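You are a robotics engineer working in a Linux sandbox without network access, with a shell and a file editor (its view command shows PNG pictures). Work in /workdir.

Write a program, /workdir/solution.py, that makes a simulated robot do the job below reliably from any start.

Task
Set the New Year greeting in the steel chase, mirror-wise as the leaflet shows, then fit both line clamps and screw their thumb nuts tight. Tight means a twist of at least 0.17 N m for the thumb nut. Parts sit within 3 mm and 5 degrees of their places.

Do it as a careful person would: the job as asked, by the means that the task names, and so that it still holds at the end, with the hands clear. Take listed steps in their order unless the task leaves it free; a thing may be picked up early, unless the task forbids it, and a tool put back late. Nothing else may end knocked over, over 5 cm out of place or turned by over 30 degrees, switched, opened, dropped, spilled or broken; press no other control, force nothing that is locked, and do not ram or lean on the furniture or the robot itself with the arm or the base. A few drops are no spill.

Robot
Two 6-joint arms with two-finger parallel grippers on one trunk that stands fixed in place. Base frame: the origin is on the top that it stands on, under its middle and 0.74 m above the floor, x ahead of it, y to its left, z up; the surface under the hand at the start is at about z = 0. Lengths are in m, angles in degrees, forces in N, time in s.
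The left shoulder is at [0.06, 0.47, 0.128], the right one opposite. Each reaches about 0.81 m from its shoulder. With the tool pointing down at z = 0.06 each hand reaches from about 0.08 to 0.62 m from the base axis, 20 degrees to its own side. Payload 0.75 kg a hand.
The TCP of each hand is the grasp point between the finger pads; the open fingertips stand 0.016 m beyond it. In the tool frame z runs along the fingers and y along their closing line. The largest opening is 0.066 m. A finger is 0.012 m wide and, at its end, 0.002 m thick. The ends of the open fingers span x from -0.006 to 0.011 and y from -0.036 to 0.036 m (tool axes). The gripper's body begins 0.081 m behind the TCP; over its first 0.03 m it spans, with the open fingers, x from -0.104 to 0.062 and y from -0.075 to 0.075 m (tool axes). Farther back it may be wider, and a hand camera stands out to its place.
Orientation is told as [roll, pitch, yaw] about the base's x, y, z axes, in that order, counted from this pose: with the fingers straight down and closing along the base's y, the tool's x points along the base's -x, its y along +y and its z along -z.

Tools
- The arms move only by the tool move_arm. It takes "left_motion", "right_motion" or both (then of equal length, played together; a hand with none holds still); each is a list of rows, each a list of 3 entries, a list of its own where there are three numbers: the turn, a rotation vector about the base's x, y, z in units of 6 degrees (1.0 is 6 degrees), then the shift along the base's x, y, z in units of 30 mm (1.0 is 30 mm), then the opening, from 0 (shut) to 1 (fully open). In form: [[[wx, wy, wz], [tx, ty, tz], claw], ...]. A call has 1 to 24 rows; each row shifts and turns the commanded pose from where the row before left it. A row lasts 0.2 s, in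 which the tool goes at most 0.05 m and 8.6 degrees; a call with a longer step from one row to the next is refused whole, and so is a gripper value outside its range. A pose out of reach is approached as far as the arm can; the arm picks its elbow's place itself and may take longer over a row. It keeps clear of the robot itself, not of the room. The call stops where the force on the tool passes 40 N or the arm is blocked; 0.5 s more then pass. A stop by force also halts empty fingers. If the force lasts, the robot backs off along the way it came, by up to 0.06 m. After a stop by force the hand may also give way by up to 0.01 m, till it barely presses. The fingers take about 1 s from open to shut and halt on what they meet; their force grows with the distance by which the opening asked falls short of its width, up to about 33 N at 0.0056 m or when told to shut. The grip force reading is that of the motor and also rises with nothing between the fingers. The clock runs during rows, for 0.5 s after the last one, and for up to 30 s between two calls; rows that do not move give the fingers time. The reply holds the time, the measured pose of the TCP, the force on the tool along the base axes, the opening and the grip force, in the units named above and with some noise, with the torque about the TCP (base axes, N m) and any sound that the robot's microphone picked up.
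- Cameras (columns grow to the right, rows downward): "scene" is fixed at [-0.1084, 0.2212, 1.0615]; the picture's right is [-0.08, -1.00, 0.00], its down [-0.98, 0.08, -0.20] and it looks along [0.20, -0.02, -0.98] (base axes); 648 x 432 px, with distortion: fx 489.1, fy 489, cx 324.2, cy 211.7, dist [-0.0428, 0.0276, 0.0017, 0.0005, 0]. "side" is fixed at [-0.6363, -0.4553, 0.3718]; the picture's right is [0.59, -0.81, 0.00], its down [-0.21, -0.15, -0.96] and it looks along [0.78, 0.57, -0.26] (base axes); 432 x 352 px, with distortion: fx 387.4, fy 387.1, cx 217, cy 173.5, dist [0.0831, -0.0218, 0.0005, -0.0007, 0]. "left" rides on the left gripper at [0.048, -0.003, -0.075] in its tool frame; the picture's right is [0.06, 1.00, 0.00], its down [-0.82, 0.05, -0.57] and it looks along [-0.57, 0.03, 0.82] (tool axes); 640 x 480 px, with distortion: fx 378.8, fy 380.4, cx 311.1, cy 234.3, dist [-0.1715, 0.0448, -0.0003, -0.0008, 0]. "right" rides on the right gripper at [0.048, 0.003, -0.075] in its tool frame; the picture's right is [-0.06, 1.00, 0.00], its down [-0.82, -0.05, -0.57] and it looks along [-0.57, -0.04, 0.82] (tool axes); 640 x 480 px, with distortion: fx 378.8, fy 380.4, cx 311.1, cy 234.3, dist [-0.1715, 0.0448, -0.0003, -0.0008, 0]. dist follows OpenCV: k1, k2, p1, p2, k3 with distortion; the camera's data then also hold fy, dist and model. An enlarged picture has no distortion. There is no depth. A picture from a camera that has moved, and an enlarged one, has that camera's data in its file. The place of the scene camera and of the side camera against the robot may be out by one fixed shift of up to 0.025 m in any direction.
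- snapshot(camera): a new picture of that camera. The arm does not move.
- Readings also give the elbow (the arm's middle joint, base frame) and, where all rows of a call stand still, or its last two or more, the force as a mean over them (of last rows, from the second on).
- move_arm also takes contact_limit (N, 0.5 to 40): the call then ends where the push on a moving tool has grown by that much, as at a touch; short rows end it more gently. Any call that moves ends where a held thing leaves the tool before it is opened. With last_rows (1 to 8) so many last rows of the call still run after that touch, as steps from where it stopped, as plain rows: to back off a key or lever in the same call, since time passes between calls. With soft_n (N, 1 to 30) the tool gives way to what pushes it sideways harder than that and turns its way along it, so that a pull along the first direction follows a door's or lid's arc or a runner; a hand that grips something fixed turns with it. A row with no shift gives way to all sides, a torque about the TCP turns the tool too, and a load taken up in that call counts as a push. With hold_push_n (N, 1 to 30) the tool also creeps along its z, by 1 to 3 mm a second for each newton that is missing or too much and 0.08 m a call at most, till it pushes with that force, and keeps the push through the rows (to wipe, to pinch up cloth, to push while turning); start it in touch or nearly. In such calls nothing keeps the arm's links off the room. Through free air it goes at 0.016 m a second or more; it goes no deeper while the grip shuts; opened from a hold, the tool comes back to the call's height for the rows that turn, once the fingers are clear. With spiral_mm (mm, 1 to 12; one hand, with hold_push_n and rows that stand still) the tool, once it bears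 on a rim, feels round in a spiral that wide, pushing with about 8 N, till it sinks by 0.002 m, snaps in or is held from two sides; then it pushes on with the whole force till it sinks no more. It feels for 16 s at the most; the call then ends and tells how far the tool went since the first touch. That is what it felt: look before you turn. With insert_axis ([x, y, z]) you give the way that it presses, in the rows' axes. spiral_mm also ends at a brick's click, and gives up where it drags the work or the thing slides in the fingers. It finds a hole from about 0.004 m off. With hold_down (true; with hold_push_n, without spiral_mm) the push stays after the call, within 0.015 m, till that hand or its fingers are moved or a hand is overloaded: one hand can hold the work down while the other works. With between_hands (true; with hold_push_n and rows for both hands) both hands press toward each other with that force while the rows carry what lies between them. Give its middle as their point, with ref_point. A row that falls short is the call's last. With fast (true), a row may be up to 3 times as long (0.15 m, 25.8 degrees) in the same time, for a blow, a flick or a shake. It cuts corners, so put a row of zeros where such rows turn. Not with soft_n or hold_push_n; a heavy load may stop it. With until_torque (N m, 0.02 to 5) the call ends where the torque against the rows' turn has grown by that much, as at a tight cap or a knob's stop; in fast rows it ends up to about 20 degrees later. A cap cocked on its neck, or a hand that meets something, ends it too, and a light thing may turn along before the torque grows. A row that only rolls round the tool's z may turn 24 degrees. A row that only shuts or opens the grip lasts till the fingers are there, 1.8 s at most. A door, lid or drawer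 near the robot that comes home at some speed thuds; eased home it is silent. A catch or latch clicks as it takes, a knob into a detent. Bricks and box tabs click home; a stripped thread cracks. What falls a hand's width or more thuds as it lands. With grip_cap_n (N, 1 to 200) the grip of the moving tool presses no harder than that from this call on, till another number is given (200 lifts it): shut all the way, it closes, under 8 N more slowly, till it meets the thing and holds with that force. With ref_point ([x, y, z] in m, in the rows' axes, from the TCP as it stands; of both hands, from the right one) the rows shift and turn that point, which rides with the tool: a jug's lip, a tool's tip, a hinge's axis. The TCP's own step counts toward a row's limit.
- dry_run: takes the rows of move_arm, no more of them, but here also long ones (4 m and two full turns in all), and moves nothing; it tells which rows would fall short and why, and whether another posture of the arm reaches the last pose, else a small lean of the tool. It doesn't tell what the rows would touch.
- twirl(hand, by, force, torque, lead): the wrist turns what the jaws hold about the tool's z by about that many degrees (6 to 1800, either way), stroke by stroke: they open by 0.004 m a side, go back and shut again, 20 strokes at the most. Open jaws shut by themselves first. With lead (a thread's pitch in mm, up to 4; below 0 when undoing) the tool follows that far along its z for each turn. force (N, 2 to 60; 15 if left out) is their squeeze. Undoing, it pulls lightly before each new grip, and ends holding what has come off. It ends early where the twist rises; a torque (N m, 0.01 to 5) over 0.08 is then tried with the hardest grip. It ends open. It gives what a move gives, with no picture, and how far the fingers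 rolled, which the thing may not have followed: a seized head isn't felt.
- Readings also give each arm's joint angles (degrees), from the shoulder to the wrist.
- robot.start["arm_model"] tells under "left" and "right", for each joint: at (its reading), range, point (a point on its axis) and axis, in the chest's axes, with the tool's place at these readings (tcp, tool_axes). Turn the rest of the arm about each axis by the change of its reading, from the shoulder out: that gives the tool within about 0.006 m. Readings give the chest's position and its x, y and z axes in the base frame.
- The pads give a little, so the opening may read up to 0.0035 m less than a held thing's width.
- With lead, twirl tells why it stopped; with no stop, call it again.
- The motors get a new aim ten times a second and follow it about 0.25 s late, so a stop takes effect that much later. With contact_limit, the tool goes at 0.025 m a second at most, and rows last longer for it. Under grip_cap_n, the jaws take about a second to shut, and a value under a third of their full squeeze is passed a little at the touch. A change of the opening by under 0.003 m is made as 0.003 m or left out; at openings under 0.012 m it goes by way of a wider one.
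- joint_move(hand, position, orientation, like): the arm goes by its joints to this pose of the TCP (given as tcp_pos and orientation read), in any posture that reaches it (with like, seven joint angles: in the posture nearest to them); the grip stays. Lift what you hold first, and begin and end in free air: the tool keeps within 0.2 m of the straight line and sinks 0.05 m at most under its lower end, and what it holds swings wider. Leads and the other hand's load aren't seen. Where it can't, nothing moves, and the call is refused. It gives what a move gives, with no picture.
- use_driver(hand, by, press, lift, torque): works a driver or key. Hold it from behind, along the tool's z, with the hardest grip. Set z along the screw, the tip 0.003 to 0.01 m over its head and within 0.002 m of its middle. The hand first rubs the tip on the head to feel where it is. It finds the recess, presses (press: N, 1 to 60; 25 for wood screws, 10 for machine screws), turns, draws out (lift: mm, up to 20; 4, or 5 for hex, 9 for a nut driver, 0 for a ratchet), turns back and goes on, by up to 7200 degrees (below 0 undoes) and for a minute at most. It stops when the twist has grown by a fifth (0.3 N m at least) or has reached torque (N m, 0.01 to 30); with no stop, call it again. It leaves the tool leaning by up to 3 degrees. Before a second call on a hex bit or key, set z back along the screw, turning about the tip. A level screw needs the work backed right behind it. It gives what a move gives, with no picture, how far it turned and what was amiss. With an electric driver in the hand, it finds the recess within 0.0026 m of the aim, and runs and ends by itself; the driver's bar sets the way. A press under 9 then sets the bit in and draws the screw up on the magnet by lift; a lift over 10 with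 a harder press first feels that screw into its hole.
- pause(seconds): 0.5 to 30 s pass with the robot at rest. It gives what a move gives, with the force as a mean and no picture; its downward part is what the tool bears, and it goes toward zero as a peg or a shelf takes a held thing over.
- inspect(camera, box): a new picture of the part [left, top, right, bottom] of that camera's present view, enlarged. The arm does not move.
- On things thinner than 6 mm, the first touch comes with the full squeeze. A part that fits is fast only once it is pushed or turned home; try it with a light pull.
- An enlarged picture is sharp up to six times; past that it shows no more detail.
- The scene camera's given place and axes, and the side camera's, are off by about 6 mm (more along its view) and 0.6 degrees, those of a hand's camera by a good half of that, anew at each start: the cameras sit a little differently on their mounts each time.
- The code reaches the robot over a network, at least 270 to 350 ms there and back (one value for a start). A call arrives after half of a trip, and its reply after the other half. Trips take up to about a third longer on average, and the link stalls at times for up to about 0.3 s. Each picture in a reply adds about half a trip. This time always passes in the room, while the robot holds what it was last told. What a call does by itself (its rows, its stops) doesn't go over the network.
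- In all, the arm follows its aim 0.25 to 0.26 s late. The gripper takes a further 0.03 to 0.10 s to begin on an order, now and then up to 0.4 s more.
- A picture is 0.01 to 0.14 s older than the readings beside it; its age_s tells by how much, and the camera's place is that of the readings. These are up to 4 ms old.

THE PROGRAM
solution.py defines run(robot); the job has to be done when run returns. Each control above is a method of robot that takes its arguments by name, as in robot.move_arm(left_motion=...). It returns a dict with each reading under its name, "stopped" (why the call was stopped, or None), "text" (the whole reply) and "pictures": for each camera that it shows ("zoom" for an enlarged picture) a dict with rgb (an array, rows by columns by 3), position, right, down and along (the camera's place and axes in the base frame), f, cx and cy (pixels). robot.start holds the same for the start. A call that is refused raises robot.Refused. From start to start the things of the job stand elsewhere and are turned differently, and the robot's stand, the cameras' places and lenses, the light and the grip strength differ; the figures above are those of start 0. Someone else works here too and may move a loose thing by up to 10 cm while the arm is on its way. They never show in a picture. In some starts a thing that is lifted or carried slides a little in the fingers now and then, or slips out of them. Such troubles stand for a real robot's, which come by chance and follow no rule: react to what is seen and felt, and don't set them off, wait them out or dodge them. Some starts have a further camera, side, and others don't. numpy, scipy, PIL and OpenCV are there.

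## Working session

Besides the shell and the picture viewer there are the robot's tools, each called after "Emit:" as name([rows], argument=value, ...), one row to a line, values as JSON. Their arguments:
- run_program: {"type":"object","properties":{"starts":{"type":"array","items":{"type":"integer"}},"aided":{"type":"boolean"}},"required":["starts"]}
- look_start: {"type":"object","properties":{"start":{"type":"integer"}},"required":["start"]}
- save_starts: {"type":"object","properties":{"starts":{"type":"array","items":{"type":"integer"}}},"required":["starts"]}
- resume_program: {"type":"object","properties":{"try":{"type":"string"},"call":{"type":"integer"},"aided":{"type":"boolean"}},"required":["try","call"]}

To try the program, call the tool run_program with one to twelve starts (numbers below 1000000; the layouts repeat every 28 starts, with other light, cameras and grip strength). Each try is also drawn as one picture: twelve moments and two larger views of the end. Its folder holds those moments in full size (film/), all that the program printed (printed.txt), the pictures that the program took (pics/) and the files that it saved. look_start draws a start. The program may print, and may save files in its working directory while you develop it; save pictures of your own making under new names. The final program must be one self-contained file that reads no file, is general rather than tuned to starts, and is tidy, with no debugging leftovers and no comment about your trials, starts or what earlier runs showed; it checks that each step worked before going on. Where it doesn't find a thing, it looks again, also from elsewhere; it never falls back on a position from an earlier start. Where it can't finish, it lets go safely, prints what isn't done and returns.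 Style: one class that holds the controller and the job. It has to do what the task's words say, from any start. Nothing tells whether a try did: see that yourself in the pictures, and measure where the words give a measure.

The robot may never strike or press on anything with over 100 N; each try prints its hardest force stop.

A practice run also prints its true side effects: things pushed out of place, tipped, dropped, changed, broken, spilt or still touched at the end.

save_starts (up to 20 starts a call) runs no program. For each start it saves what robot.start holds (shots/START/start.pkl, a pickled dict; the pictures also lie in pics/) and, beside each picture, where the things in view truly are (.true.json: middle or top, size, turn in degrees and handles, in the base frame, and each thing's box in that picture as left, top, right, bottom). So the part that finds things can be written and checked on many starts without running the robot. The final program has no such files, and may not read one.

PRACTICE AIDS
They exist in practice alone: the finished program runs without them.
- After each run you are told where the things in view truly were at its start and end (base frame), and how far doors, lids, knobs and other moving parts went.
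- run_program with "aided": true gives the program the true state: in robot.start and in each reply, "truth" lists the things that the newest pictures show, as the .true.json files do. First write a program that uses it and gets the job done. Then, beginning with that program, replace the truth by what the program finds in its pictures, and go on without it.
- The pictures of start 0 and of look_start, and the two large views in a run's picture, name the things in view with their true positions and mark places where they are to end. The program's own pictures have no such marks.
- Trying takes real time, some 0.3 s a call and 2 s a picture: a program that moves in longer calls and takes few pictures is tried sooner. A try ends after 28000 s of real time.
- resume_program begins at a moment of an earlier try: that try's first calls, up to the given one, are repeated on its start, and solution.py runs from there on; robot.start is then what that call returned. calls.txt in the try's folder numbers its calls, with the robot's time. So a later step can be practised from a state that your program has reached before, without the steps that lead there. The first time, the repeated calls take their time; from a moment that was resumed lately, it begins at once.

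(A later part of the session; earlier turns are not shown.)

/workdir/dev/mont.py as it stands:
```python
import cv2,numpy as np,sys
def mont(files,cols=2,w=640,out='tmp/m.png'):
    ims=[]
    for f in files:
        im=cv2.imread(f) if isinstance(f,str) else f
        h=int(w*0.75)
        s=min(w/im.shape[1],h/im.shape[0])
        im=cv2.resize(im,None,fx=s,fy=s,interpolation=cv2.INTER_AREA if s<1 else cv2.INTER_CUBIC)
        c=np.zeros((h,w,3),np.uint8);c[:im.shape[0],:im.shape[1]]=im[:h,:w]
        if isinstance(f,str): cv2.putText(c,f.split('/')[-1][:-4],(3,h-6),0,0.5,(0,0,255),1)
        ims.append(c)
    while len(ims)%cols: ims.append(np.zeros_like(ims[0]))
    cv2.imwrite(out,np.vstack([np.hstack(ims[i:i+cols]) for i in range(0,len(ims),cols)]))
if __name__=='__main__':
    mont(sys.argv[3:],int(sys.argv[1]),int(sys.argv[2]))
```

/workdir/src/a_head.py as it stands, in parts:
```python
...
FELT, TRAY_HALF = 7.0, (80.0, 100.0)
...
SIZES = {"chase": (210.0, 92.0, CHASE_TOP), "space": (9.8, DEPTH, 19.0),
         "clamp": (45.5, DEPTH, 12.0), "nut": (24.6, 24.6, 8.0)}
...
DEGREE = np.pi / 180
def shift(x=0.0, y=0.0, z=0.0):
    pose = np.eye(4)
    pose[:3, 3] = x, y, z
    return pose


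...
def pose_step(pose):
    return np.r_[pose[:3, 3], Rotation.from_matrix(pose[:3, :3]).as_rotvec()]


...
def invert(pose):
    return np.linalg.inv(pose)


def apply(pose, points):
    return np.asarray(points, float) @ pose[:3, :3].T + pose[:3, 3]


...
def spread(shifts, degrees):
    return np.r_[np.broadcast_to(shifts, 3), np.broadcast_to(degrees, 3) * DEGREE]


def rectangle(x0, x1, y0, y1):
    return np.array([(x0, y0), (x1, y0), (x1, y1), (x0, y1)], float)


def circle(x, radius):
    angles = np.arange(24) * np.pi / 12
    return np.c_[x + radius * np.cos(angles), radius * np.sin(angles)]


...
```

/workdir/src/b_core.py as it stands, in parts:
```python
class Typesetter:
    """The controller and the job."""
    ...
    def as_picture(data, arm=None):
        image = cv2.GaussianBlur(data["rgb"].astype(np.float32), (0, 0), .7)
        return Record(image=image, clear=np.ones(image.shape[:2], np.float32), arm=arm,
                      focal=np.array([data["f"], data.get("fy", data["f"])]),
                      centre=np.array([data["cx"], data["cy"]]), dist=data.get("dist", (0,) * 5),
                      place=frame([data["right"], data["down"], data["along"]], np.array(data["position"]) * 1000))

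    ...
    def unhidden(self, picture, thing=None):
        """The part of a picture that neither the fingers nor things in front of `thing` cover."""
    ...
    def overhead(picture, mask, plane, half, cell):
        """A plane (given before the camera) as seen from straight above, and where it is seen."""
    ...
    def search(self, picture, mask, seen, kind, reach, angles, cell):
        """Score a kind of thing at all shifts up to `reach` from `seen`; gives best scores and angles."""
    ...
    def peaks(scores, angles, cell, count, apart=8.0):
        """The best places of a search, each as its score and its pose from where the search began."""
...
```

Emit:
resume_program(try="010_start0", call=28)

```text
start 0: the program ran to its end; ended at 123 s after 72 calls; force stops 0; side effects: none; picture: runs/013_start0/film.png
truly, at the start (base frame, m): steel type chase middle [0.193, 0.018, 0.015], turned -102.0 degrees; blank spacer middle [0.129, -0.194, 0.017], turned -100.0 degrees; letter h type middle [0.18, 0.332, 0.019], turned -84.0 degrees; letter a type middle [0.086, 0.27, 0.019], turned -84.0 degrees; letter p type middle [0.08, -0.186, 0.019], turned -100.0 degrees; letter p type middle [0.031, 0.317, 0.019], turned -84.0 degrees; letter y type middle [0.141, 0.223, 0.019], turned -84.0 degrees; blank spacer middle [0.042, 0.213, 0.017], turned -84.0 degrees; line clamp middle [0.188, 0.258, 0.013], turned -84.0 degrees; star type middle [0.071, -0.237, 0.019], turned -100.0 degrees; figure two type middle [0.12, -0.246, 0.019], turned -100.0 degrees; figure nought type middle [0.013, -0.28, 0.019], turned -100.0 degrees; figure two type middle [0.036, 0.265, 0.019], turned -84.0 degrees; figure seven type middle [0.031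, -0.177, 0.019], turned -100.0 degrees; star type middle [0.081, 0.322, 0.019], turned -84.0 degrees; line clamp middle [0.174, -0.23, 0.013], turned -100.0 degrees
truly, at the end (base frame, m): steel type chase middle [0.193, 0.018, 0.015], turned -102.0 degrees; blank spacer middle [0.129, -0.194, 0.017], turned -100.0 degrees; letter h type middle [0.18, 0.332, 0.019], turned -84.0 degrees; letter a type middle [0.086, 0.27, 0.019], turned -84.0 degrees; letter p type middle [0.08, -0.186, 0.019], turned -100.0 degrees; letter p type middle [0.031, 0.317, 0.019], turned -84.0 degrees; letter y type middle [0.141, 0.223, 0.019], turned -84.0 degrees; blank spacer middle [0.042, 0.213, 0.017], turned -84.0 degrees; line clamp middle [0.18, 0.26, 0.013], turned -81.0 degrees; star type middle [0.071, -0.237, 0.019], turned -100.0 degrees; figure two type middle [0.12, -0.246, 0.019], turned -100.0 degrees; figure nought type middle [0.013, -0.28, 0.019], turned -100.0 degrees; figure two type middle [0.036, 0.265, 0.019], turned -84.0 degrees; figure seven type middle [0.031, -0.177, 0.019], turned -100.0 degrees; star type middle [0.081, 0.322, 0.019], turned -84.0 degrees; line clamp middle [0.174, -0.23, 0.013], turned -100.0 degrees
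cpu 1
```

```bash
cd /workdir && tail -n +9 runs/013_start0/notes.txt | cut -c1-200
```

```text
[27 34s]   track clamp  OK share 0.95 shown 0.84 surp 1.7 [ 0.14 -0.34 -0.61  0.09  0.03 -0.04]
[28 36s] gripped 17.3 32.7
[29 39s] STOP move_arm stopped in row 8 (left hand): the held thing left the tool; the commanded pose is now the measured one
[30 39s]   track clamp held FAIL share 0.01 shown 0.24 surp 0.1 [ 0.18 -0.02  0.01  0.03  0.08  0.01]
[30 39s] REP 0 8 6 5 stopped in row 8 (left hand): the held thing left the tool; the commanded pose is now the measured one 0.0 [  8.43   0.    19.8   -0.34 179.77  -0.18]
[33 42s]   track clamp  OK share 0.98 shown 0.85 surp 1.7 [-1.88 -6.19  0.54 -0.02  0.04  3.7 ]
[36 46s] at grip [  9.5   0.   20.3   0.  180.    0. ] [  8.09   0.88  18.4   -0.33 179.8   -0.25]
[37 46s]   track clamp  OK share 0.96 shown 0.85 surp 2.3 [-0.46 -0.07 -0.7   0.01  0.04 -0.01]
[38 48s] gripped 17.3 32.7
[40 50s]   track clamp held OK share 0.79 shown 0.49 surp 1.3 [ 0.91  0.11 -1.27  0.07 -0.31 -0.04]
[40 50s] REP 1 40 6 5 None 17.3 [  8.07   0.12  20.32   0.2  179.61  -0.68]
[47 59s]   track clamp  OK share 0.97 shown 0.85 surp 1.6 [-0.6   0.73  1.    0.01  0.03 -0.17]
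[50 63s] at grip [  3.5   0.   20.3   0.  180.    0. ] [  3.85  -0.08  19.75  -0.18 179.91  -0.39]
[51 63s]   track clamp  OK share 0.96 shown 0.84 surp 1.7 [ 0.18 -0.34 -0.54  0.06  0.04  0.05]
[52 65s] gripped 17.0 32.7
[54 67s]   track clamp held OK share 0.95 shown 0.48 surp 1.8 [ 0.92  0.07 -1.89  0.07  0.57  0.31]
[54 67s] REP 2 40 0 5 None 17.0 [   2.46    0.08   21.88   -0.52 -179.58    0.55]
[61 75s]   track clamp  OK share 0.98 shown 0.85 surp 1.3 [ 0.4   0.49  0.78 -0.    0.04 -0.53]
[64 79s] at grip [  9.5   0.   18.3   0.  180.    0. ] [   9.5     1.09   15.73   -0.65 -179.92   -0.19]
[65 79s]   track clamp  OK share 0.94 shown 0.85 surp 2.8 [-0.21  0.03 -1.07 -0.02  0.01  0.  ]
[66 81s] gripped 17.3 33.4
[68 83s]   track clamp held OK share 0.78 shown 0.47 surp 1.8 [ 0.7   0.12 -1.66  0.02 -0.7  -0.48]
[68 83s] REP 3 40 6 3 None 17.3 [  8.91   0.11  18.34  -0.06 179.39   0.17]
[75 92s]   track clamp  OK share 0.96 shown 0.85 surp 1.3 [-0.31 -0.19  0.78  0.    0.03 -0.08]
[78 96s] at grip [  9.5   0.   20.3   0.  180.    0. ] [  8.64   1.22  18.94   0.02 179.99  -0.22]
[79 96s]   track clamp  OK share 0.94 shown 0.84 surp 2.9 [-0.43 -0.3  -0.88  0.04  0.03  0.13]
[80 98s] gripped 17.3 32.7
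[82 100s]   track clamp held OK share 0.81 shown 0.50 surp 1.1 [ 0.27  0.07 -1.15  0.02 -0.28 -0.19]
[82 100s] REP 4 40 6 5 None 17.3 [  8.54   0.07  20.52  -0.07 179.56   0.01]
[89 109s]   track clamp  OK share 0.97 shown 0.85 surp 1.1 [-0.47 -0.45  0.65  0.01  0.03 -0.03]
[92 113s] at grip [  9.5   0.   20.3   0.  180.    0. ] [   9.36   -0.23   18.77    0.02 -179.85    0.09]
[93 113s]   track clamp  OK share 0.96 shown 0.84 surp 2.3 [-0.34 -0.13 -0.7   0.03  0.05  0.  ]
[94 114s] gripped 17.3 33.6
[96 116s]   track clamp held OK share 0.82 shown 0.49 surp 1.7 [ 0.95  0.06 -1.65  0.04 -0.74  0.3 ]
[96 116s] REP 5 40 6 5 None 17.3 [  8.65   0.07  21.1    0.42 179.46  -0.16]
[100 123s] left offsets [ 0.38 -0.34  0.8  -1.64 -0.88  1.84] seat [ 53.03  -2.21 -77.27]
[100 123s] right offsets [0. 0. 0. 0. 0. 0.] seat [ 48.    2.4 -75. ]
```

```bash
cd /workdir && cat > dev/lib.py <<'E'
import sys,pickle,json,glob,os,numpy as np,cv2
exec(open('/workdir/src/a_head.py').read()+open('/workdir/src/b_core.py').read())
np.set_printoptions(precision=2,suppress=True,linewidth=220)
sys.path.insert(0,'/workdir/dev')
from mont import mont
def load_pic(f):
    d=json.load(open(f[:-4]+'.json')); d['rgb']=cv2.imread(f)[...,::-1].copy(); return d
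class Run:
    def __init__(s,name):
        s.d='/workdir/runs/'+name; s.L=pickle.load(open(s.d+'/log.pkl','rb')); s.log=s.L['log']; s.fits=s.L['fits']
        mine=sorted(glob.glob(s.d+'/pics/*.png'),key=lambda f:int(os.path.basename(f).split('_')[0]))
        files=(s.L.get('files') or [])+[f for f in mine if '/000_' not in f]
        s.files=dict(zip([i+1 for i,l in enumerate(s.log) if l[0] in('snapshot','inspect')],files))
    def pic(s,call): return Typesetter.as_picture(load_pic(s.files[call]))
    def fit(s,call,kind): return [f for f in s.fits if f['call']==call and f['kind']==kind][-1]
def flat(pic,plane,half,cell):
    im,_=Typesetter.overhead(pic,pic.clear,plane,int(half/cell),cell); return np.clip(im,0,255).astype(np.uint8)[...,::-1].copy()
def six(T):
    v=pose_step(T); v[3:]/=DEGREE; return v
E
cat > tmp/t.py <<'E'
exec(open('/workdir/dev/lib.py').read())
ims=[]
for run,call,c,z in (('010_start20',115,(73.7,-21),20),('011_start20',165,(73.7,-21),20),('010_start20',115,(73.7,-21),29),('010_start20',115,(73.7,-21),15)):
    R=Run(run);p=R.pic(call);f=R.fit(call,'chase')
    im=flat(p,f['seen']@shift(*c,z),30,.08);h=im.shape[0]//2
    P=lambda x,y:(int(round(h+x/.08)),int(round(h+y/.08)))
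    for x in range(-30,31): cv2.line(im,P(x,-12),P(x,-12.8 if x%5 else -14),(0,255,255),1)
    for y in range(-15,16): cv2.line(im,P(-26,y),P(-26.8 if y%5 else -28,y),(0,255,255),1)
    if z==15: cv2.rectangle(im,P(-40,-9.5),P(97-73.7,9.5),(0,0,255),1)
    else: cv2.rectangle(im,P(-22.75,-8.85),P(22.75,8.85),(0,0,255),1)
    cv2.circle(im,P(12.3,0),int((3 if z==29 else 3.7)/.08),(0,0,255),1)
    ims.append(im[h-200:h+200])
cv2.imwrite('tmp/m.png',np.vstack([np.hstack(ims[:2]),np.hstack(ims[2:])]))
E
python tmp/t.py
```

```text
(no output)
```

View /workdir/tmp/m.png

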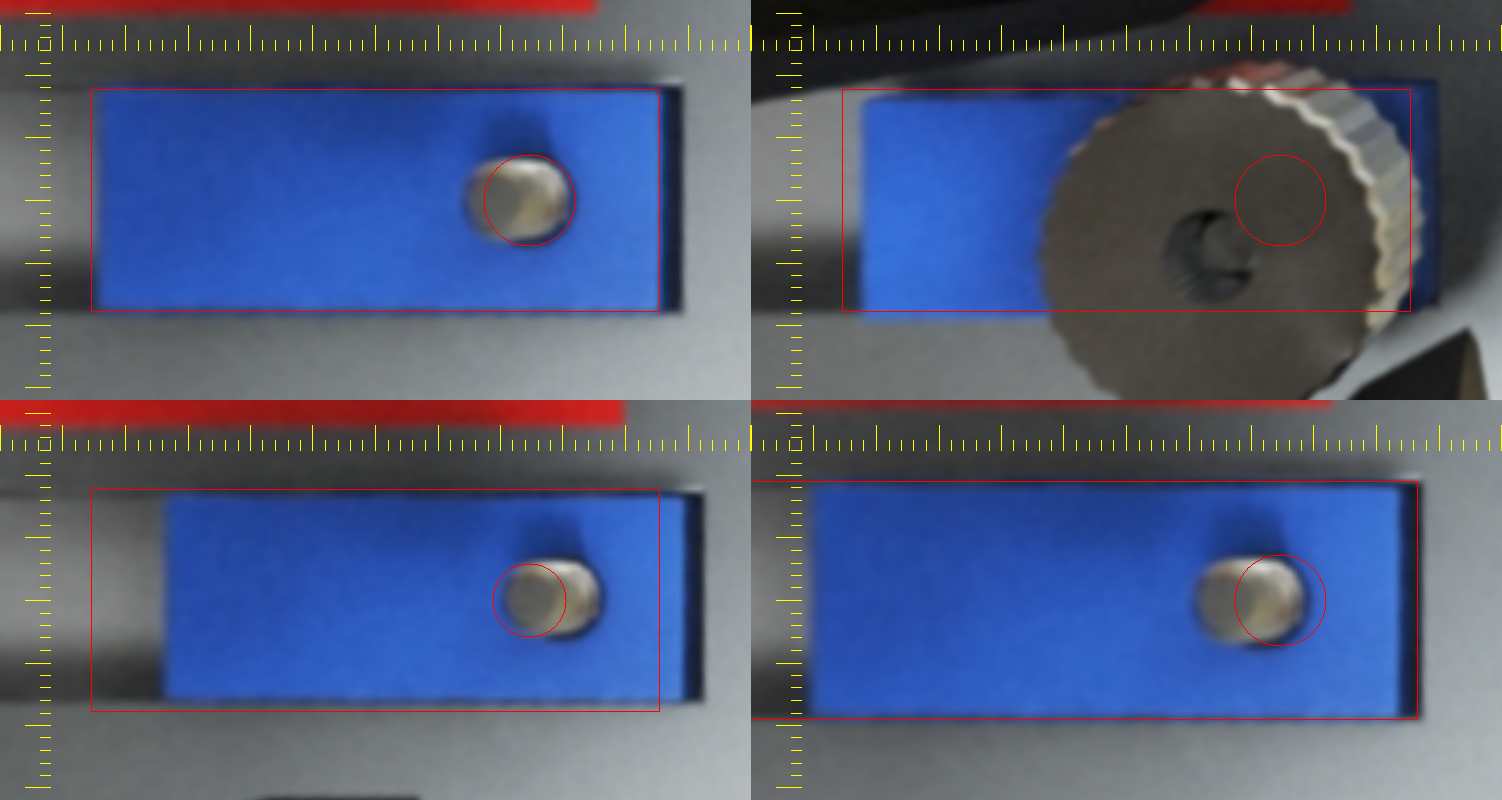

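```bash
cd /workdir && cat > tmp/t.py <<'E'
exec(open('/workdir/dev/lib.py').read())
import time
ims=[]
for run in ('010_start0','010_start6','010_start20'):
    R=Run(run);V=pickle.load(open(R.d+'/views.pkl','rb'))
    ims+=[R.files[v['call']] for v in V[:8:1]][:8]
mont(ims[:4]+ims[12:16]+ims[20:24],4,400)
E
python tmp/t.py
```

```text
(no output)
```

View /workdir/tmp/m.png

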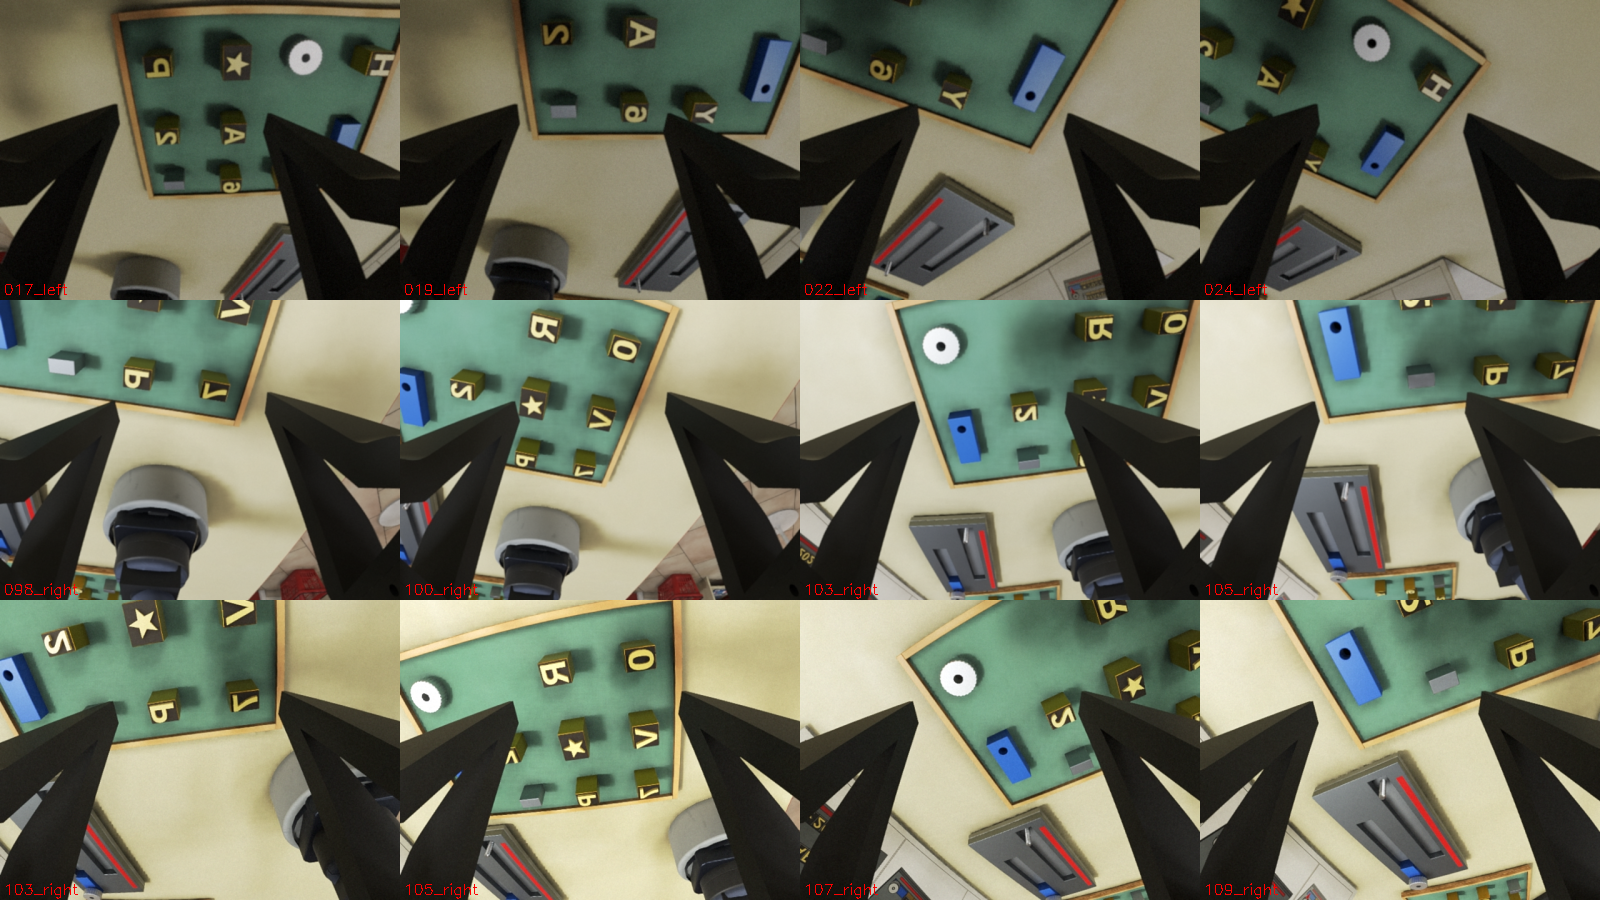

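```bash
cd /workdir && cat > dev/spot1.py <<'E'
exec(open('/workdir/dev/lib.py').read())
import time
A=[('H',-52,75),('clamp',25,75),('nut',-52,25),('Y',52,25),('star',-52,-25),('A',0,-25),('6',52,-25),('P',-52,-75),('2',0,-75),('space',52,-75)]
B=[('clamp',-25,75),('nut',52,75),('space',-52,25),('2',0,25),('P',-52,-25),('star',0,-25),('R',52,-25),('7',-52,-75),('V',0,-75),('0',52,-75)]
out=[]
for run in ('010_start0','010_start6','010_start20'):
    R=Run(run);V=pickle.load(open(R.d+'/views.pkl','rb'))
    job=Typesetter(Record(start=pickle.load(open('shots/0/start.pkl','rb'))))
    for v in V:
        t0=time.process_time()
        p=R.pic(v['call']);arm=job.arms[v['arm']=='right'];arm.seat.value=v['seat'];arm.opening=v['opening'];p.arm=arm
        mask=job.unhidden(p);cam=v['tool']@v['seat']
        seen=invert(cam)@shift(*v['pt'][:2],FELT)
        truth=[(k,apply(v['tray'],(x,y,0))) for k,x,y in (A if v['arm']=='left' else B)]
        for kind in SIZES:
            if kind=='chase': continue
            angles=[0] if kind=='nut' else range(0,180 if kind in('H','0','space') else 360,10)
            for score,place in job.peaks(*job.search(p,mask,seen,kind,90,angles,1.0),1.0,4):
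                if score<.3: continue
                s=seen@place
                f=job.fit(p,mask,job.shapes[kind],s,s,np.diag(spread((2,2,2),(1,1,6))**2),(4,3,2,2))
                w=cam@f.seen
                d=[np.linalg.norm(w[:2,3]-t[1][:2]) for t in truth];near=truth[np.argmin(d)][0] if min(d)<14 else None
                out.append(dict(run=run,call=v['call'],kind=kind,score=score,share=f.share,shown=f.shown,near=near,seen=f.seen,d=min(d),dist=np.linalg.norm(w[:2,3]-v['pt'][:2])))
    print(run,time.process_time()-t0)
pickle.dump(out,open('tmp/spots.pkl','wb'))
for kind in SIZES:
    T=[o for o in out if o['kind']==kind and o['near']==kind];F=[o for o in out if o['kind']==kind and o['near']!=kind]
    print(kind,'TRUE',' '.join(f"{o['score']:.2f}/{o['share']:.2f}" for o in sorted(T,key=lambda o:-o['score'])[:16]))
    print('    FALSE',' '.join(f"{o['score']:.2f}/{o['share']:.2f}({o['near']})" for o in sorted(F,key=lambda o:-o['score'])[:9]))
E
python dev/spot1.py
```

```text
010_start0 2.4061411550000003
010_start6 2.6578806329999978
010_start20 2.6364723060000017
chase TRUE 
    FALSE 
space TRUE 0.90/1.00 0.88/1.00 0.87/1.00 0.84/1.00 0.81/1.00 0.80/0.98 0.72/0.71 0.70/1.00 0.67/0.58 0.66/0.39 0.65/0.72 0.64/0.71 0.62/0.93 0.61/0.63 0.52/0.54 0.51/0.62
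    FALSE 0.79/0.38(None) 0.79/0.50(None) 0.78/0.41(None) 0.75/0.74(Y) 0.75/0.77(Y) 0.74/0.52(None) 0.74/0.82(None) 0.73/0.89(2) 0.73/0.78(V)
clamp TRUE 0.98/1.00 0.97/1.00 0.97/1.00 0.97/0.97 0.96/1.00 0.95/0.90 0.95/0.83 0.94/0.96 0.91/0.98 0.89/0.95 0.84/0.94 0.80/1.00 0.58/0.52 0.57/0.57 0.57/0.47 0.56/0.47
    FALSE 0.58/0.53(None) 0.58/0.63(None) 0.57/0.69(P) 0.57/0.67(None) 0.55/0.53(None) 0.53/0.49(None) 0.53/0.48(None) 0.52/0.38(None) 0.51/0.50(None)
nut TRUE 0.98/1.00 0.97/0.88 0.97/1.00 0.97/1.00 0.97/0.80 0.97/0.98 0.96/0.80 0.96/0.82 0.96/0.88 0.80/0.76 0.42/0.23 0.41/0.29
    FALSE 0.77/0.67(None) 0.76/0.66(clamp) 0.75/0.74(clamp) 0.74/0.46(clamp) 0.74/0.69(None) 0.73/0.46(clamp) 0.72/0.71(None) 0.72/0.74(None) 0.72/0.48(R)
H TRUE 0.90/0.78 0.89/0.89 0.87/0.77 0.75/0.77
    FALSE 0.59/0.51(R) 0.58/0.28(star) 0.57/0.52(2) 0.56/0.52(A) 0.56/0.38(None) 0.56/0.36(clamp) 0.56/0.49(2) 0.55/0.36(7) 0.55/0.42(R)
A TRUE 0.86/0.99 0.85/0.97 0.84/0.96 0.83/0.94 0.83/0.98 0.83/0.97 0.82/0.97 0.82/0.98
    FALSE 0.75/0.83(V) 0.74/0.83(V) 0.74/0.81(V) 0.73/0.82(V) 0.67/0.38(P) 0.65/0.37(P) 0.64/0.40(6) 0.61/0.44(6) 0.61/0.45(P)
P TRUE 0.92/0.95 0.91/0.97 0.90/0.89 0.90/0.99 0.90/0.93 0.89/0.95 0.88/0.93 0.88/0.88 0.87/0.90 0.70/0.62
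    FALSE 0.91/0.82(R) 0.90/0.93(R) 0.88/0.81(R) 0.88/0.87(R) 0.87/0.86(R) 0.87/0.97(None) 0.79/0.58(6) 0.78/0.69(6) 0.78/0.63(6)
Y TRUE 0.84/0.99 0.84/0.91 0.84/0.95 0.81/0.99 0.77/0.98 0.45/0.21
    FALSE 0.71/0.41(R) 0.69/0.60(2) 0.69/0.56(P) 0.69/0.50(R) 0.69/0.48(None) 0.68/0.50(R) 0.67/0.42(P) 0.66/0.54(star) 0.66/0.58(star)
star TRUE 0.83/0.99 0.82/0.98 0.81/0.96 0.80/0.94 0.78/0.90 0.77/0.96 0.77/0.98 0.75/0.97 0.64/1.00 0.53/0.85 0.37/0.41
    FALSE 0.60/0.43(P) 0.55/0.39(P) 0.54/0.45(P) 0.54/0.34(H) 0.52/0.52(None) 0.51/0.48(A) 0.51/0.55(P) 0.51/0.47(A) 0.50/0.42(6)
2 TRUE 0.90/0.98 0.90/0.99 0.87/0.98 0.87/0.97 0.87/0.95 0.85/1.00 0.85/0.98 0.85/0.98 0.84/0.97 0.79/0.93 0.57/0.98 0.51/0.97 0.44/0.92
    FALSE 0.86/0.97(None) 0.68/0.53(None) 0.67/0.44(A) 0.66/0.64(A) 0.66/0.62(A) 0.65/0.55(V) 0.63/0.38(V) 0.63/0.64(6) 0.63/0.61(6)
0 TRUE 0.94/0.95 0.94/0.94 0.93/0.96
    FALSE 0.85/0.89(6) 0.85/0.88(6) 0.84/0.88(6) 0.83/0.88(6) 0.83/0.82(6) 0.70/0.78(6) 0.69/0.59(2) 0.69/0.58(2) 0.69/0.44(R)
7 TRUE 0.87/0.96 0.85/0.86 0.84/0.96
    FALSE 0.84/0.90(None) 0.75/0.63(2) 0.75/0.59(2) 0.74/0.55(None) 0.74/0.68(2) 0.73/0.69(V) 0.73/0.66(2) 0.73/0.40(2) 0.72/0.48(2)
6 TRUE 0.91/0.96 0.90/0.96 0.90/0.94 0.89/0.93 0.89/0.91 0.78/0.96 0.72/0.93 0.51/0.43 0.40/0.34
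    FALSE 0.74/0.74(0) 0.73/0.69(0) 0.73/0.68(0) 0.65/0.40(R) 0.64/0.45(R) 0.63/0.25(A) 0.62/0.35(R) 0.62/0.48(R) 0.62/0.18(A)
R TRUE 0.91/0.99 0.90/0.96 0.90/0.97 0.89/0.97 0.88/0.91 0.63/0.94
    FALSE 0.74/0.71(P) 0.72/0.76(P) 0.71/0.78(P) 0.71/0.82(None) 0.70/0.63(P) 0.70/0.74(P) 0.69/0.62(P) 0.68/0.70(P) 0.67/0.74(P)
V TRUE 0.88/0.96 0.87/0.97 0.85/0.93 0.85/0.88 0.66/0.97 0.61/0.99
    FALSE 0.86/0.96(A) 0.84/0.97(A) 0.82/0.93(A) 0.81/0.95(A) 0.81/0.89(A) 0.81/0.96(A) 0.80/0.92(A) 0.79/0.97(A) 0.68/0.30(P)
```

```bash
cd /workdir && ls && ls src dev runs && cat src/a_head.py
```

```text
dev
pics
runs
shots
solution.py
src
start0
tmp
dev:
ba.py
ba2.py
base0.py
exp1.py
exp2.py
exp3.py
exp4.py
exp5.py
fake.py
fing.py
fing2.py
four.py
geo.py
glyph0.py
glyph1.py
glyph2.py
k1.py
k2.py
k3.py
k4.py
lay.py
lib.py
mont.py
notes.sh
plot.py
reach.py
sheet.py
spot1.py
tail.py
tray1.py

runs:
003_start1
004_start20
005_start0
006_start20
006_start4
007_start20
008_start0
008_start20
009_start0
009_start20
010_start0
010_start20
010_start6
011_start20
012_start20
013_start0

src:
a_head.py
b_core.py
"""Set "HAPPY 2027" mirror-wise in the chase, fit both line clamps and tighten their nuts.

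Lengths are in millimetres and poses are 4x4 matrices. A thing's frame lies in the middle of its
foot, x along the line of type and y toward the head of the letter.

One Kalman filter holds the joint offsets of both arms, the seats of the hand cameras and the poses
of all things. It is fed by fitting known outlines to the edges in the hand cameras' pictures.
"""
from types import SimpleNamespace as Record

import cv2
import numpy as np
from scipy.linalg import block_diag
from scipy.spatial.transform import Rotation

# The two lines, each from the closed end of its slot; `way` is the side of that end along x.
LINES = (Record(y=21.0, way=1, kinds=("space", "H", "A", "P", "P", "Y", "space")),
         Record(y=-21.0, way=-1, kinds=("star", "7", "2", "0", "2", "star")))
NUT_TORQUE = 0.17

CHASE_TOP, SLOT_FLOOR, SLOT_HALF, SLOT_END, SLOT_BACK = 15.0, 8.0, 9.5, 51.0, 97.0
STUD_X, STUD_TOP, PITCH = 86.0, 29.0, 1.0
FELT, TRAY_HALF = 7.0, (80.0, 100.0)
DEPTH, CLAMP_HOLE = 17.7, 12.3
SIZES = {"chase": (210.0, 92.0, CHASE_TOP), "space": (9.8, DEPTH, 19.0),
         "clamp": (45.5, DEPTH, 12.0), "nut": (24.6, 24.6, 8.0)}
WIDTHS = {"H": 17.0, "A": 17.5, "P": 14.3, "Y": 16.2, "star": 22.8, "2": 13.6, "0": 13.9,
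          "7": 12.9, "6": 14.7, "R": 15.2, "V": 18.0}
SIZES.update({kind: (width, DEPTH, 23.0) for kind, width in WIDTHS.items()})

# Outlines of the raised, mirrored faces; the face lies to the left, and "/" begins a counter.
GLYPHS = {
    "H": "-7.1,7.2 -7.1,-7.2 -3.5,-7.2 -3.5,-1 3.5,-1 3.5,-7.2 7.1,-7.2 7.1,7.2 3.5,7.2 3.5,1.5 "
         "-3.5,1.5 -3.5,7.2",
    "A": "-1.9,7.2 -7.35,-7.2 -4.25,-7.2 -2.8,-3.5 2.8,-3.5 4.25,-7.2 7.35,-7.2 1.9,7.2 / "
         "0,4.9 2.1,-1.2 -2.1,-1.2",
    "P": "-4.3,6.2 -5.3,5.1 -5.8,3.4 -5.7,1.4 -4.9,-.4 -3.6,-1.5 -2,-2.1 2.75,-2.1 2.75,-7.2 "
         "5.75,-7.2 5.75,7.2 -1.5,7.2 -3.1,6.9 / "
         "2.75,4.8 2.75,.2 -1,.2 -2.2,.8 -2.8,2.1 -2.7,3.6 -2,4.4 -.8,4.8",
    "Y": "-6.75,7.2 -1.55,-1.3 -1.55,-7.2 1.55,-7.2 1.55,-1.3 6.75,7.2 3.55,7.2 0,1.2 -3.55,7.2",
    "star": "-7.55,1.8 -3.15,-1.8 -4.7,-7.15 0,-4.05 4.7,-7.15 3.15,-1.8 7.55,1.8 1.95,2 0,7.2 "
            "-1.95,2",
    "2": "-3.4,6.5 -4.5,5.5 -5.1,4.2 -5,1.8 -3.7,-.1 .4,-3.2 1.7,-4.8 -5.35,-4.8 -5.35,-7.2 "
         "5.35,-7.2 5.35,-5.2 4.5,-3.7 2.4,-1.6 -1.2,1.4 -2.1,3 -1.7,4.2 -.4,4.9 1.3,4.6 2.2,3 "
         "5.25,3.1 4.7,5.1 3.2,6.6 1.3,7.2 -1.6,7.1",
    "0": "0,7.25 -2.6,6.75 -4.25,5.5 -5.2,3.5 -5.6,0 -5.2,-3.5 -4.15,-5.5 -2.5,-6.75 0,-7.25 "
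         "2.5,-6.75 4.15,-5.5 5.2,-3.5 5.6,0 5.2,3.5 4.25,5.5 2.6,6.75 / "
         "0,5.1 1.3,4.7 2.05,3.4 2.35,0 2.05,-3.4 1.3,-4.6 0,-5 -1.3,-4.6 -2.05,-3.4 -2.35,0 "
         "-2.05,3.4 -1.3,4.7",
    "7": "-5.05,7.2 -5.05,4.9 -2.7,1.2 -1.3,-1.6 -.45,-4.2 -.15,-7.2 2.85,-7.2 2.6,-4.4 1.75,-1.7 "
         ".55,.6 -2.25,4.85 5.05,4.85 5.05,7.2",
    "6": "-2.2,7 -4.4,6 -5.4,4 -2.4,3.6 -1.2,4.9 .9,4.8 2.3,3.2 2.6,.7 -.2,2 -3.8,1.4 -5.7,-.8 "
         "-5.8,-3.8 -3.8,-6.4 -.6,-7.2 3.2,-6.4 5.5,-3.4 5.9,1.4 4.4,5.2 1.6,7 / "
         "-.8,-.1 1.5,-.4 2.4,-2.2 1.8,-4.2 0,-5 -2,-4.2 -2.5,-2",
    "R": "-3.9,6.4 -5.2,4.7 -5.5,2.1 -4.6,.2 -2.6,-1.2 -6.1,-7.2 -3.1,-7.2 .1,-1.7 3.25,-1.7 "
         "3.25,-7.2 6.1,-7.2 6.1,7.2 -1.3,7.2 / -2.5,3.8 -1.1,4.8 3.25,4.8 3.25,.6 -1.3,.6 -2.7,2.1",
    "V": "-7.6,7.2 -1.75,-7.2 1.75,-7.2 7.6,7.2 4.1,7.2 0,-4.6 -4.1,7.2",
}

# What grows toward the inside of an outline, as a mix of red, green and blue; "any" has no sign.
COLOURS = {"light": (.58, .58, .58), "dark": (-.58, -.58, -.58), "red": (1, -.5, -.5),
           "steel": (-.5, -.5, 1), "blue": (-1, 0, 1), "green": (-1, 1, 0), "any": (0, 0, 0)}

# The gripper, in the tool frame. Finger edges: outer, tip, tip and back, for a shut +y finger.
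FULL_OPENING, WRIST = 66.0, 200.0
TIP = np.array([3.5, 0.0, 15.3])
FINGER_EDGES = (((14.2, 15.7, -14), (8.7, 1.6, 15.5)), ((9.5, 0, 15.37), (-1, -.11, 15.2)),
                ((-1, -.11, 15.2), (-11.9, 2.96, -14)))
FINGER_COVER = ((11, -1, 17), (-2, -1, 17), (-26, 4, -40), (-15, 60, -45), (14, 75, -30),
                (17, 22, -22), (11, 3, 17))
DOWN = np.diag([-1.0, 1.0, -1.0, 1.0])
JOINTS = [0, 1, 3, 4, 5, 6]
DEGREE = np.pi / 180


def shift(x=0.0, y=0.0, z=0.0):
    pose = np.eye(4)
    pose[:3, 3] = x, y, z
    return pose


def step_pose(step):
    """The pose that a shift and a rotation vector stand for."""
    pose = shift(*step[:3])
    pose[:3, :3] = cv2.Rodrigues(np.array(step[3:], float))[0]
    return pose


def pose_step(pose):
    return np.r_[pose[:3, 3], Rotation.from_matrix(pose[:3, :3]).as_rotvec()]


def turn(axis, degrees):
    return step_pose(np.eye(6)[3 + "xyz".index(axis)] * degrees * DEGREE)


def frame(axes, position):
    """A pose from three roughly square axes and a position."""
    left, _, right = np.linalg.svd(np.array(axes, float).T)
    pose = shift(*position)
    pose[:3, :3] = left @ right
    return pose


def invert(pose):
    return np.linalg.inv(pose)


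def apply(pose, points):
    return np.asarray(points, float) @ pose[:3, :3].T + pose[:3, 3]


def adjoint(pose):
    axes = pose[:3, :3]
    return np.block([[axes, np.cross(pose[:3, 3], axes.T).T], [np.zeros((3, 3)), axes]])


def difference(pose, other):
    """The shift and the turn about base axes that lead from `other` to `pose`."""
    return np.r_[pose[:3, 3] - other[:3, 3], pose_step(pose @ invert(other))[3:]]


def displaced(pose, step):
    moved = step_pose(np.r_[0, 0, 0, step[3:]]) @ pose
    moved[:3, 3] = pose[:3, 3] + step[:3]
    return moved


def bearing(vector):
    return np.degrees(np.arctan2(vector[1], vector[0]))


def wrap(degrees):
    return (degrees + 180) % 360 - 180


def spread(shifts, degrees):
    return np.r_[np.broadcast_to(shifts, 3), np.broadcast_to(degrees, 3) * DEGREE]


def rectangle(x0, x1, y0, y1):
    return np.array([(x0, y0), (x1, y0), (x1, y1), (x0, y1)], float)


def circle(x, radius):
    angles = np.arange(24) * np.pi / 12
    return np.c_[x + radius * np.cos(angles), radius * np.sin(angles)]


def box_corners(size):
    foot = rectangle(-size[0] / 2, size[0] / 2, -size[1] / 2, size[1] / 2)
    return np.r_[np.c_[foot, np.zeros(4)], np.c_[foot, np.full(4, size[2])]]


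def outline(polygon, z, colour, spacing, weight=1.0, near=1.0):
    """Edge samples round a polygon: point, tangent, colour, weight, and weight on the near side."""
    samples = []
    for start, end in zip(polygon, np.roll(polygon, -1, 0)):
        length = np.linalg.norm(end - start)
        count = max(1, round(length / spacing))
        for part in (np.arange(count) + .5) / count:
            samples.append([*(start + part * (end - start)), z, *((end - start) / length), 0,
                            *COLOURS[colour], weight, weight * near])
    return samples


def make_shape(samples, size):
    samples = np.array(samples)
    return Record(points=samples[:, :3], tangents=samples[:, 3:6], colours=samples[:, 6:9],
                  weights=samples[:, 9], near=samples[:, 10], size=np.array(size))


def shape_of(kind):
    """The edges by which a thing is known, all in the plane of its top."""
    width, depth, top = SIZES[kind]
    rim = rectangle(-width / 2, width / 2, -depth / 2, depth / 2)
    if kind == "chase":
        samples = outline(rim, top, "steel", 3)
        samples += outline(rectangle(-90, 90, -42.55, -36.5), top, "red", 3)
        for line in LINES:
            ends = sorted((line.way * SLOT_END, -line.way * SLOT_BACK))
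            slot = rectangle(*ends, line.y - SLOT_HALF, line.y + SLOT_HALF)
            samples += outline(slot, top, "any", 3, .2)
    elif kind == "clamp":
        samples = outline(rim, top, "blue", 1.5, near=0) + outline(rim, top, "any", 3, .3)
        samples += outline(circle(CLAMP_HOLE, 3.7)[::-1], top, "light", 1, near=.4)
    elif kind == "nut":
        samples = outline(circle(0, width / 2 - .3), top, "any", 1.5, .5)
        samples += outline(circle(0, 3.3), top, "any", 1, 1.5)
    elif kind == "space":
        samples = outline(rim - .15 * np.sign(rim), top, "any", 1)
    else:
        samples = []
        for loop in GLYPHS[kind].split("/"):
            polygon = np.array([corner.split(",") for corner in loop.split()], float)
            samples += outline(polygon, top, "light", 1.2, near=.15)
        samples += outline(rim, top - 2.2, "any", 2, .3, near=.3)
    return make_shape(samples, SIZES[kind])


def finger_shape(opening):
    """The edges of both fingertips as the hand's camera sees them against the table."""
    samples = []
    for side in (-1, 1):
        for edge in FINGER_EDGES:
            start, end = (np.array(edge) + (0, opening / 2, 0)) * (1, side, 1)
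            tangent = side * (end - start) / np.linalg.norm(end - start)
            samples += [[*(start + part * (end - start)), *tangent, *COLOURS["dark"], 1, 1]
                        for part in np.linspace(.12, .88, 10)]
    return make_shape(samples, (0, 0, 0))


def project(picture, points):
    """Pixels of points that are given in the camera's frame."""
    depth = np.maximum(points[..., 2], 1.0)
    x, y = points[..., 0] / depth, points[..., 1] / depth
    k1, k2, p1, p2, k3 = picture.dist
    r2 = np.minimum(x * x + y * y, 2.0)
    gain = 1 + r2 * (k1 + r2 * (k2 + r2 * k3))
    return np.stack([x * gain + 2 * p1 * x * y + p2 * (r2 + 2 * x * x),
                     y * gain + p1 * (r2 + 2 * y * y) + 2 * p2 * x * y], -1) * picture.focal + picture.centre


def sample(image, pixels, outside=None):
    grid = pixels.reshape(len(pixels), -1, 2).astype(np.float32)
    border = cv2.BORDER_REPLICATE if outside is None else cv2.BORDER_CONSTANT
    values = cv2.remap(image, grid, None, cv2.INTER_LINEAR, borderMode=border, borderValue=outside or 0)
    return values.reshape(pixels.shape[:-1] + image.shape[2:])


def cover(mask, pixels):
    cv2.fillPoly(mask, [np.round(np.clip(pixels, -3000, 3000)).astype(np.int32)], 0)
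```

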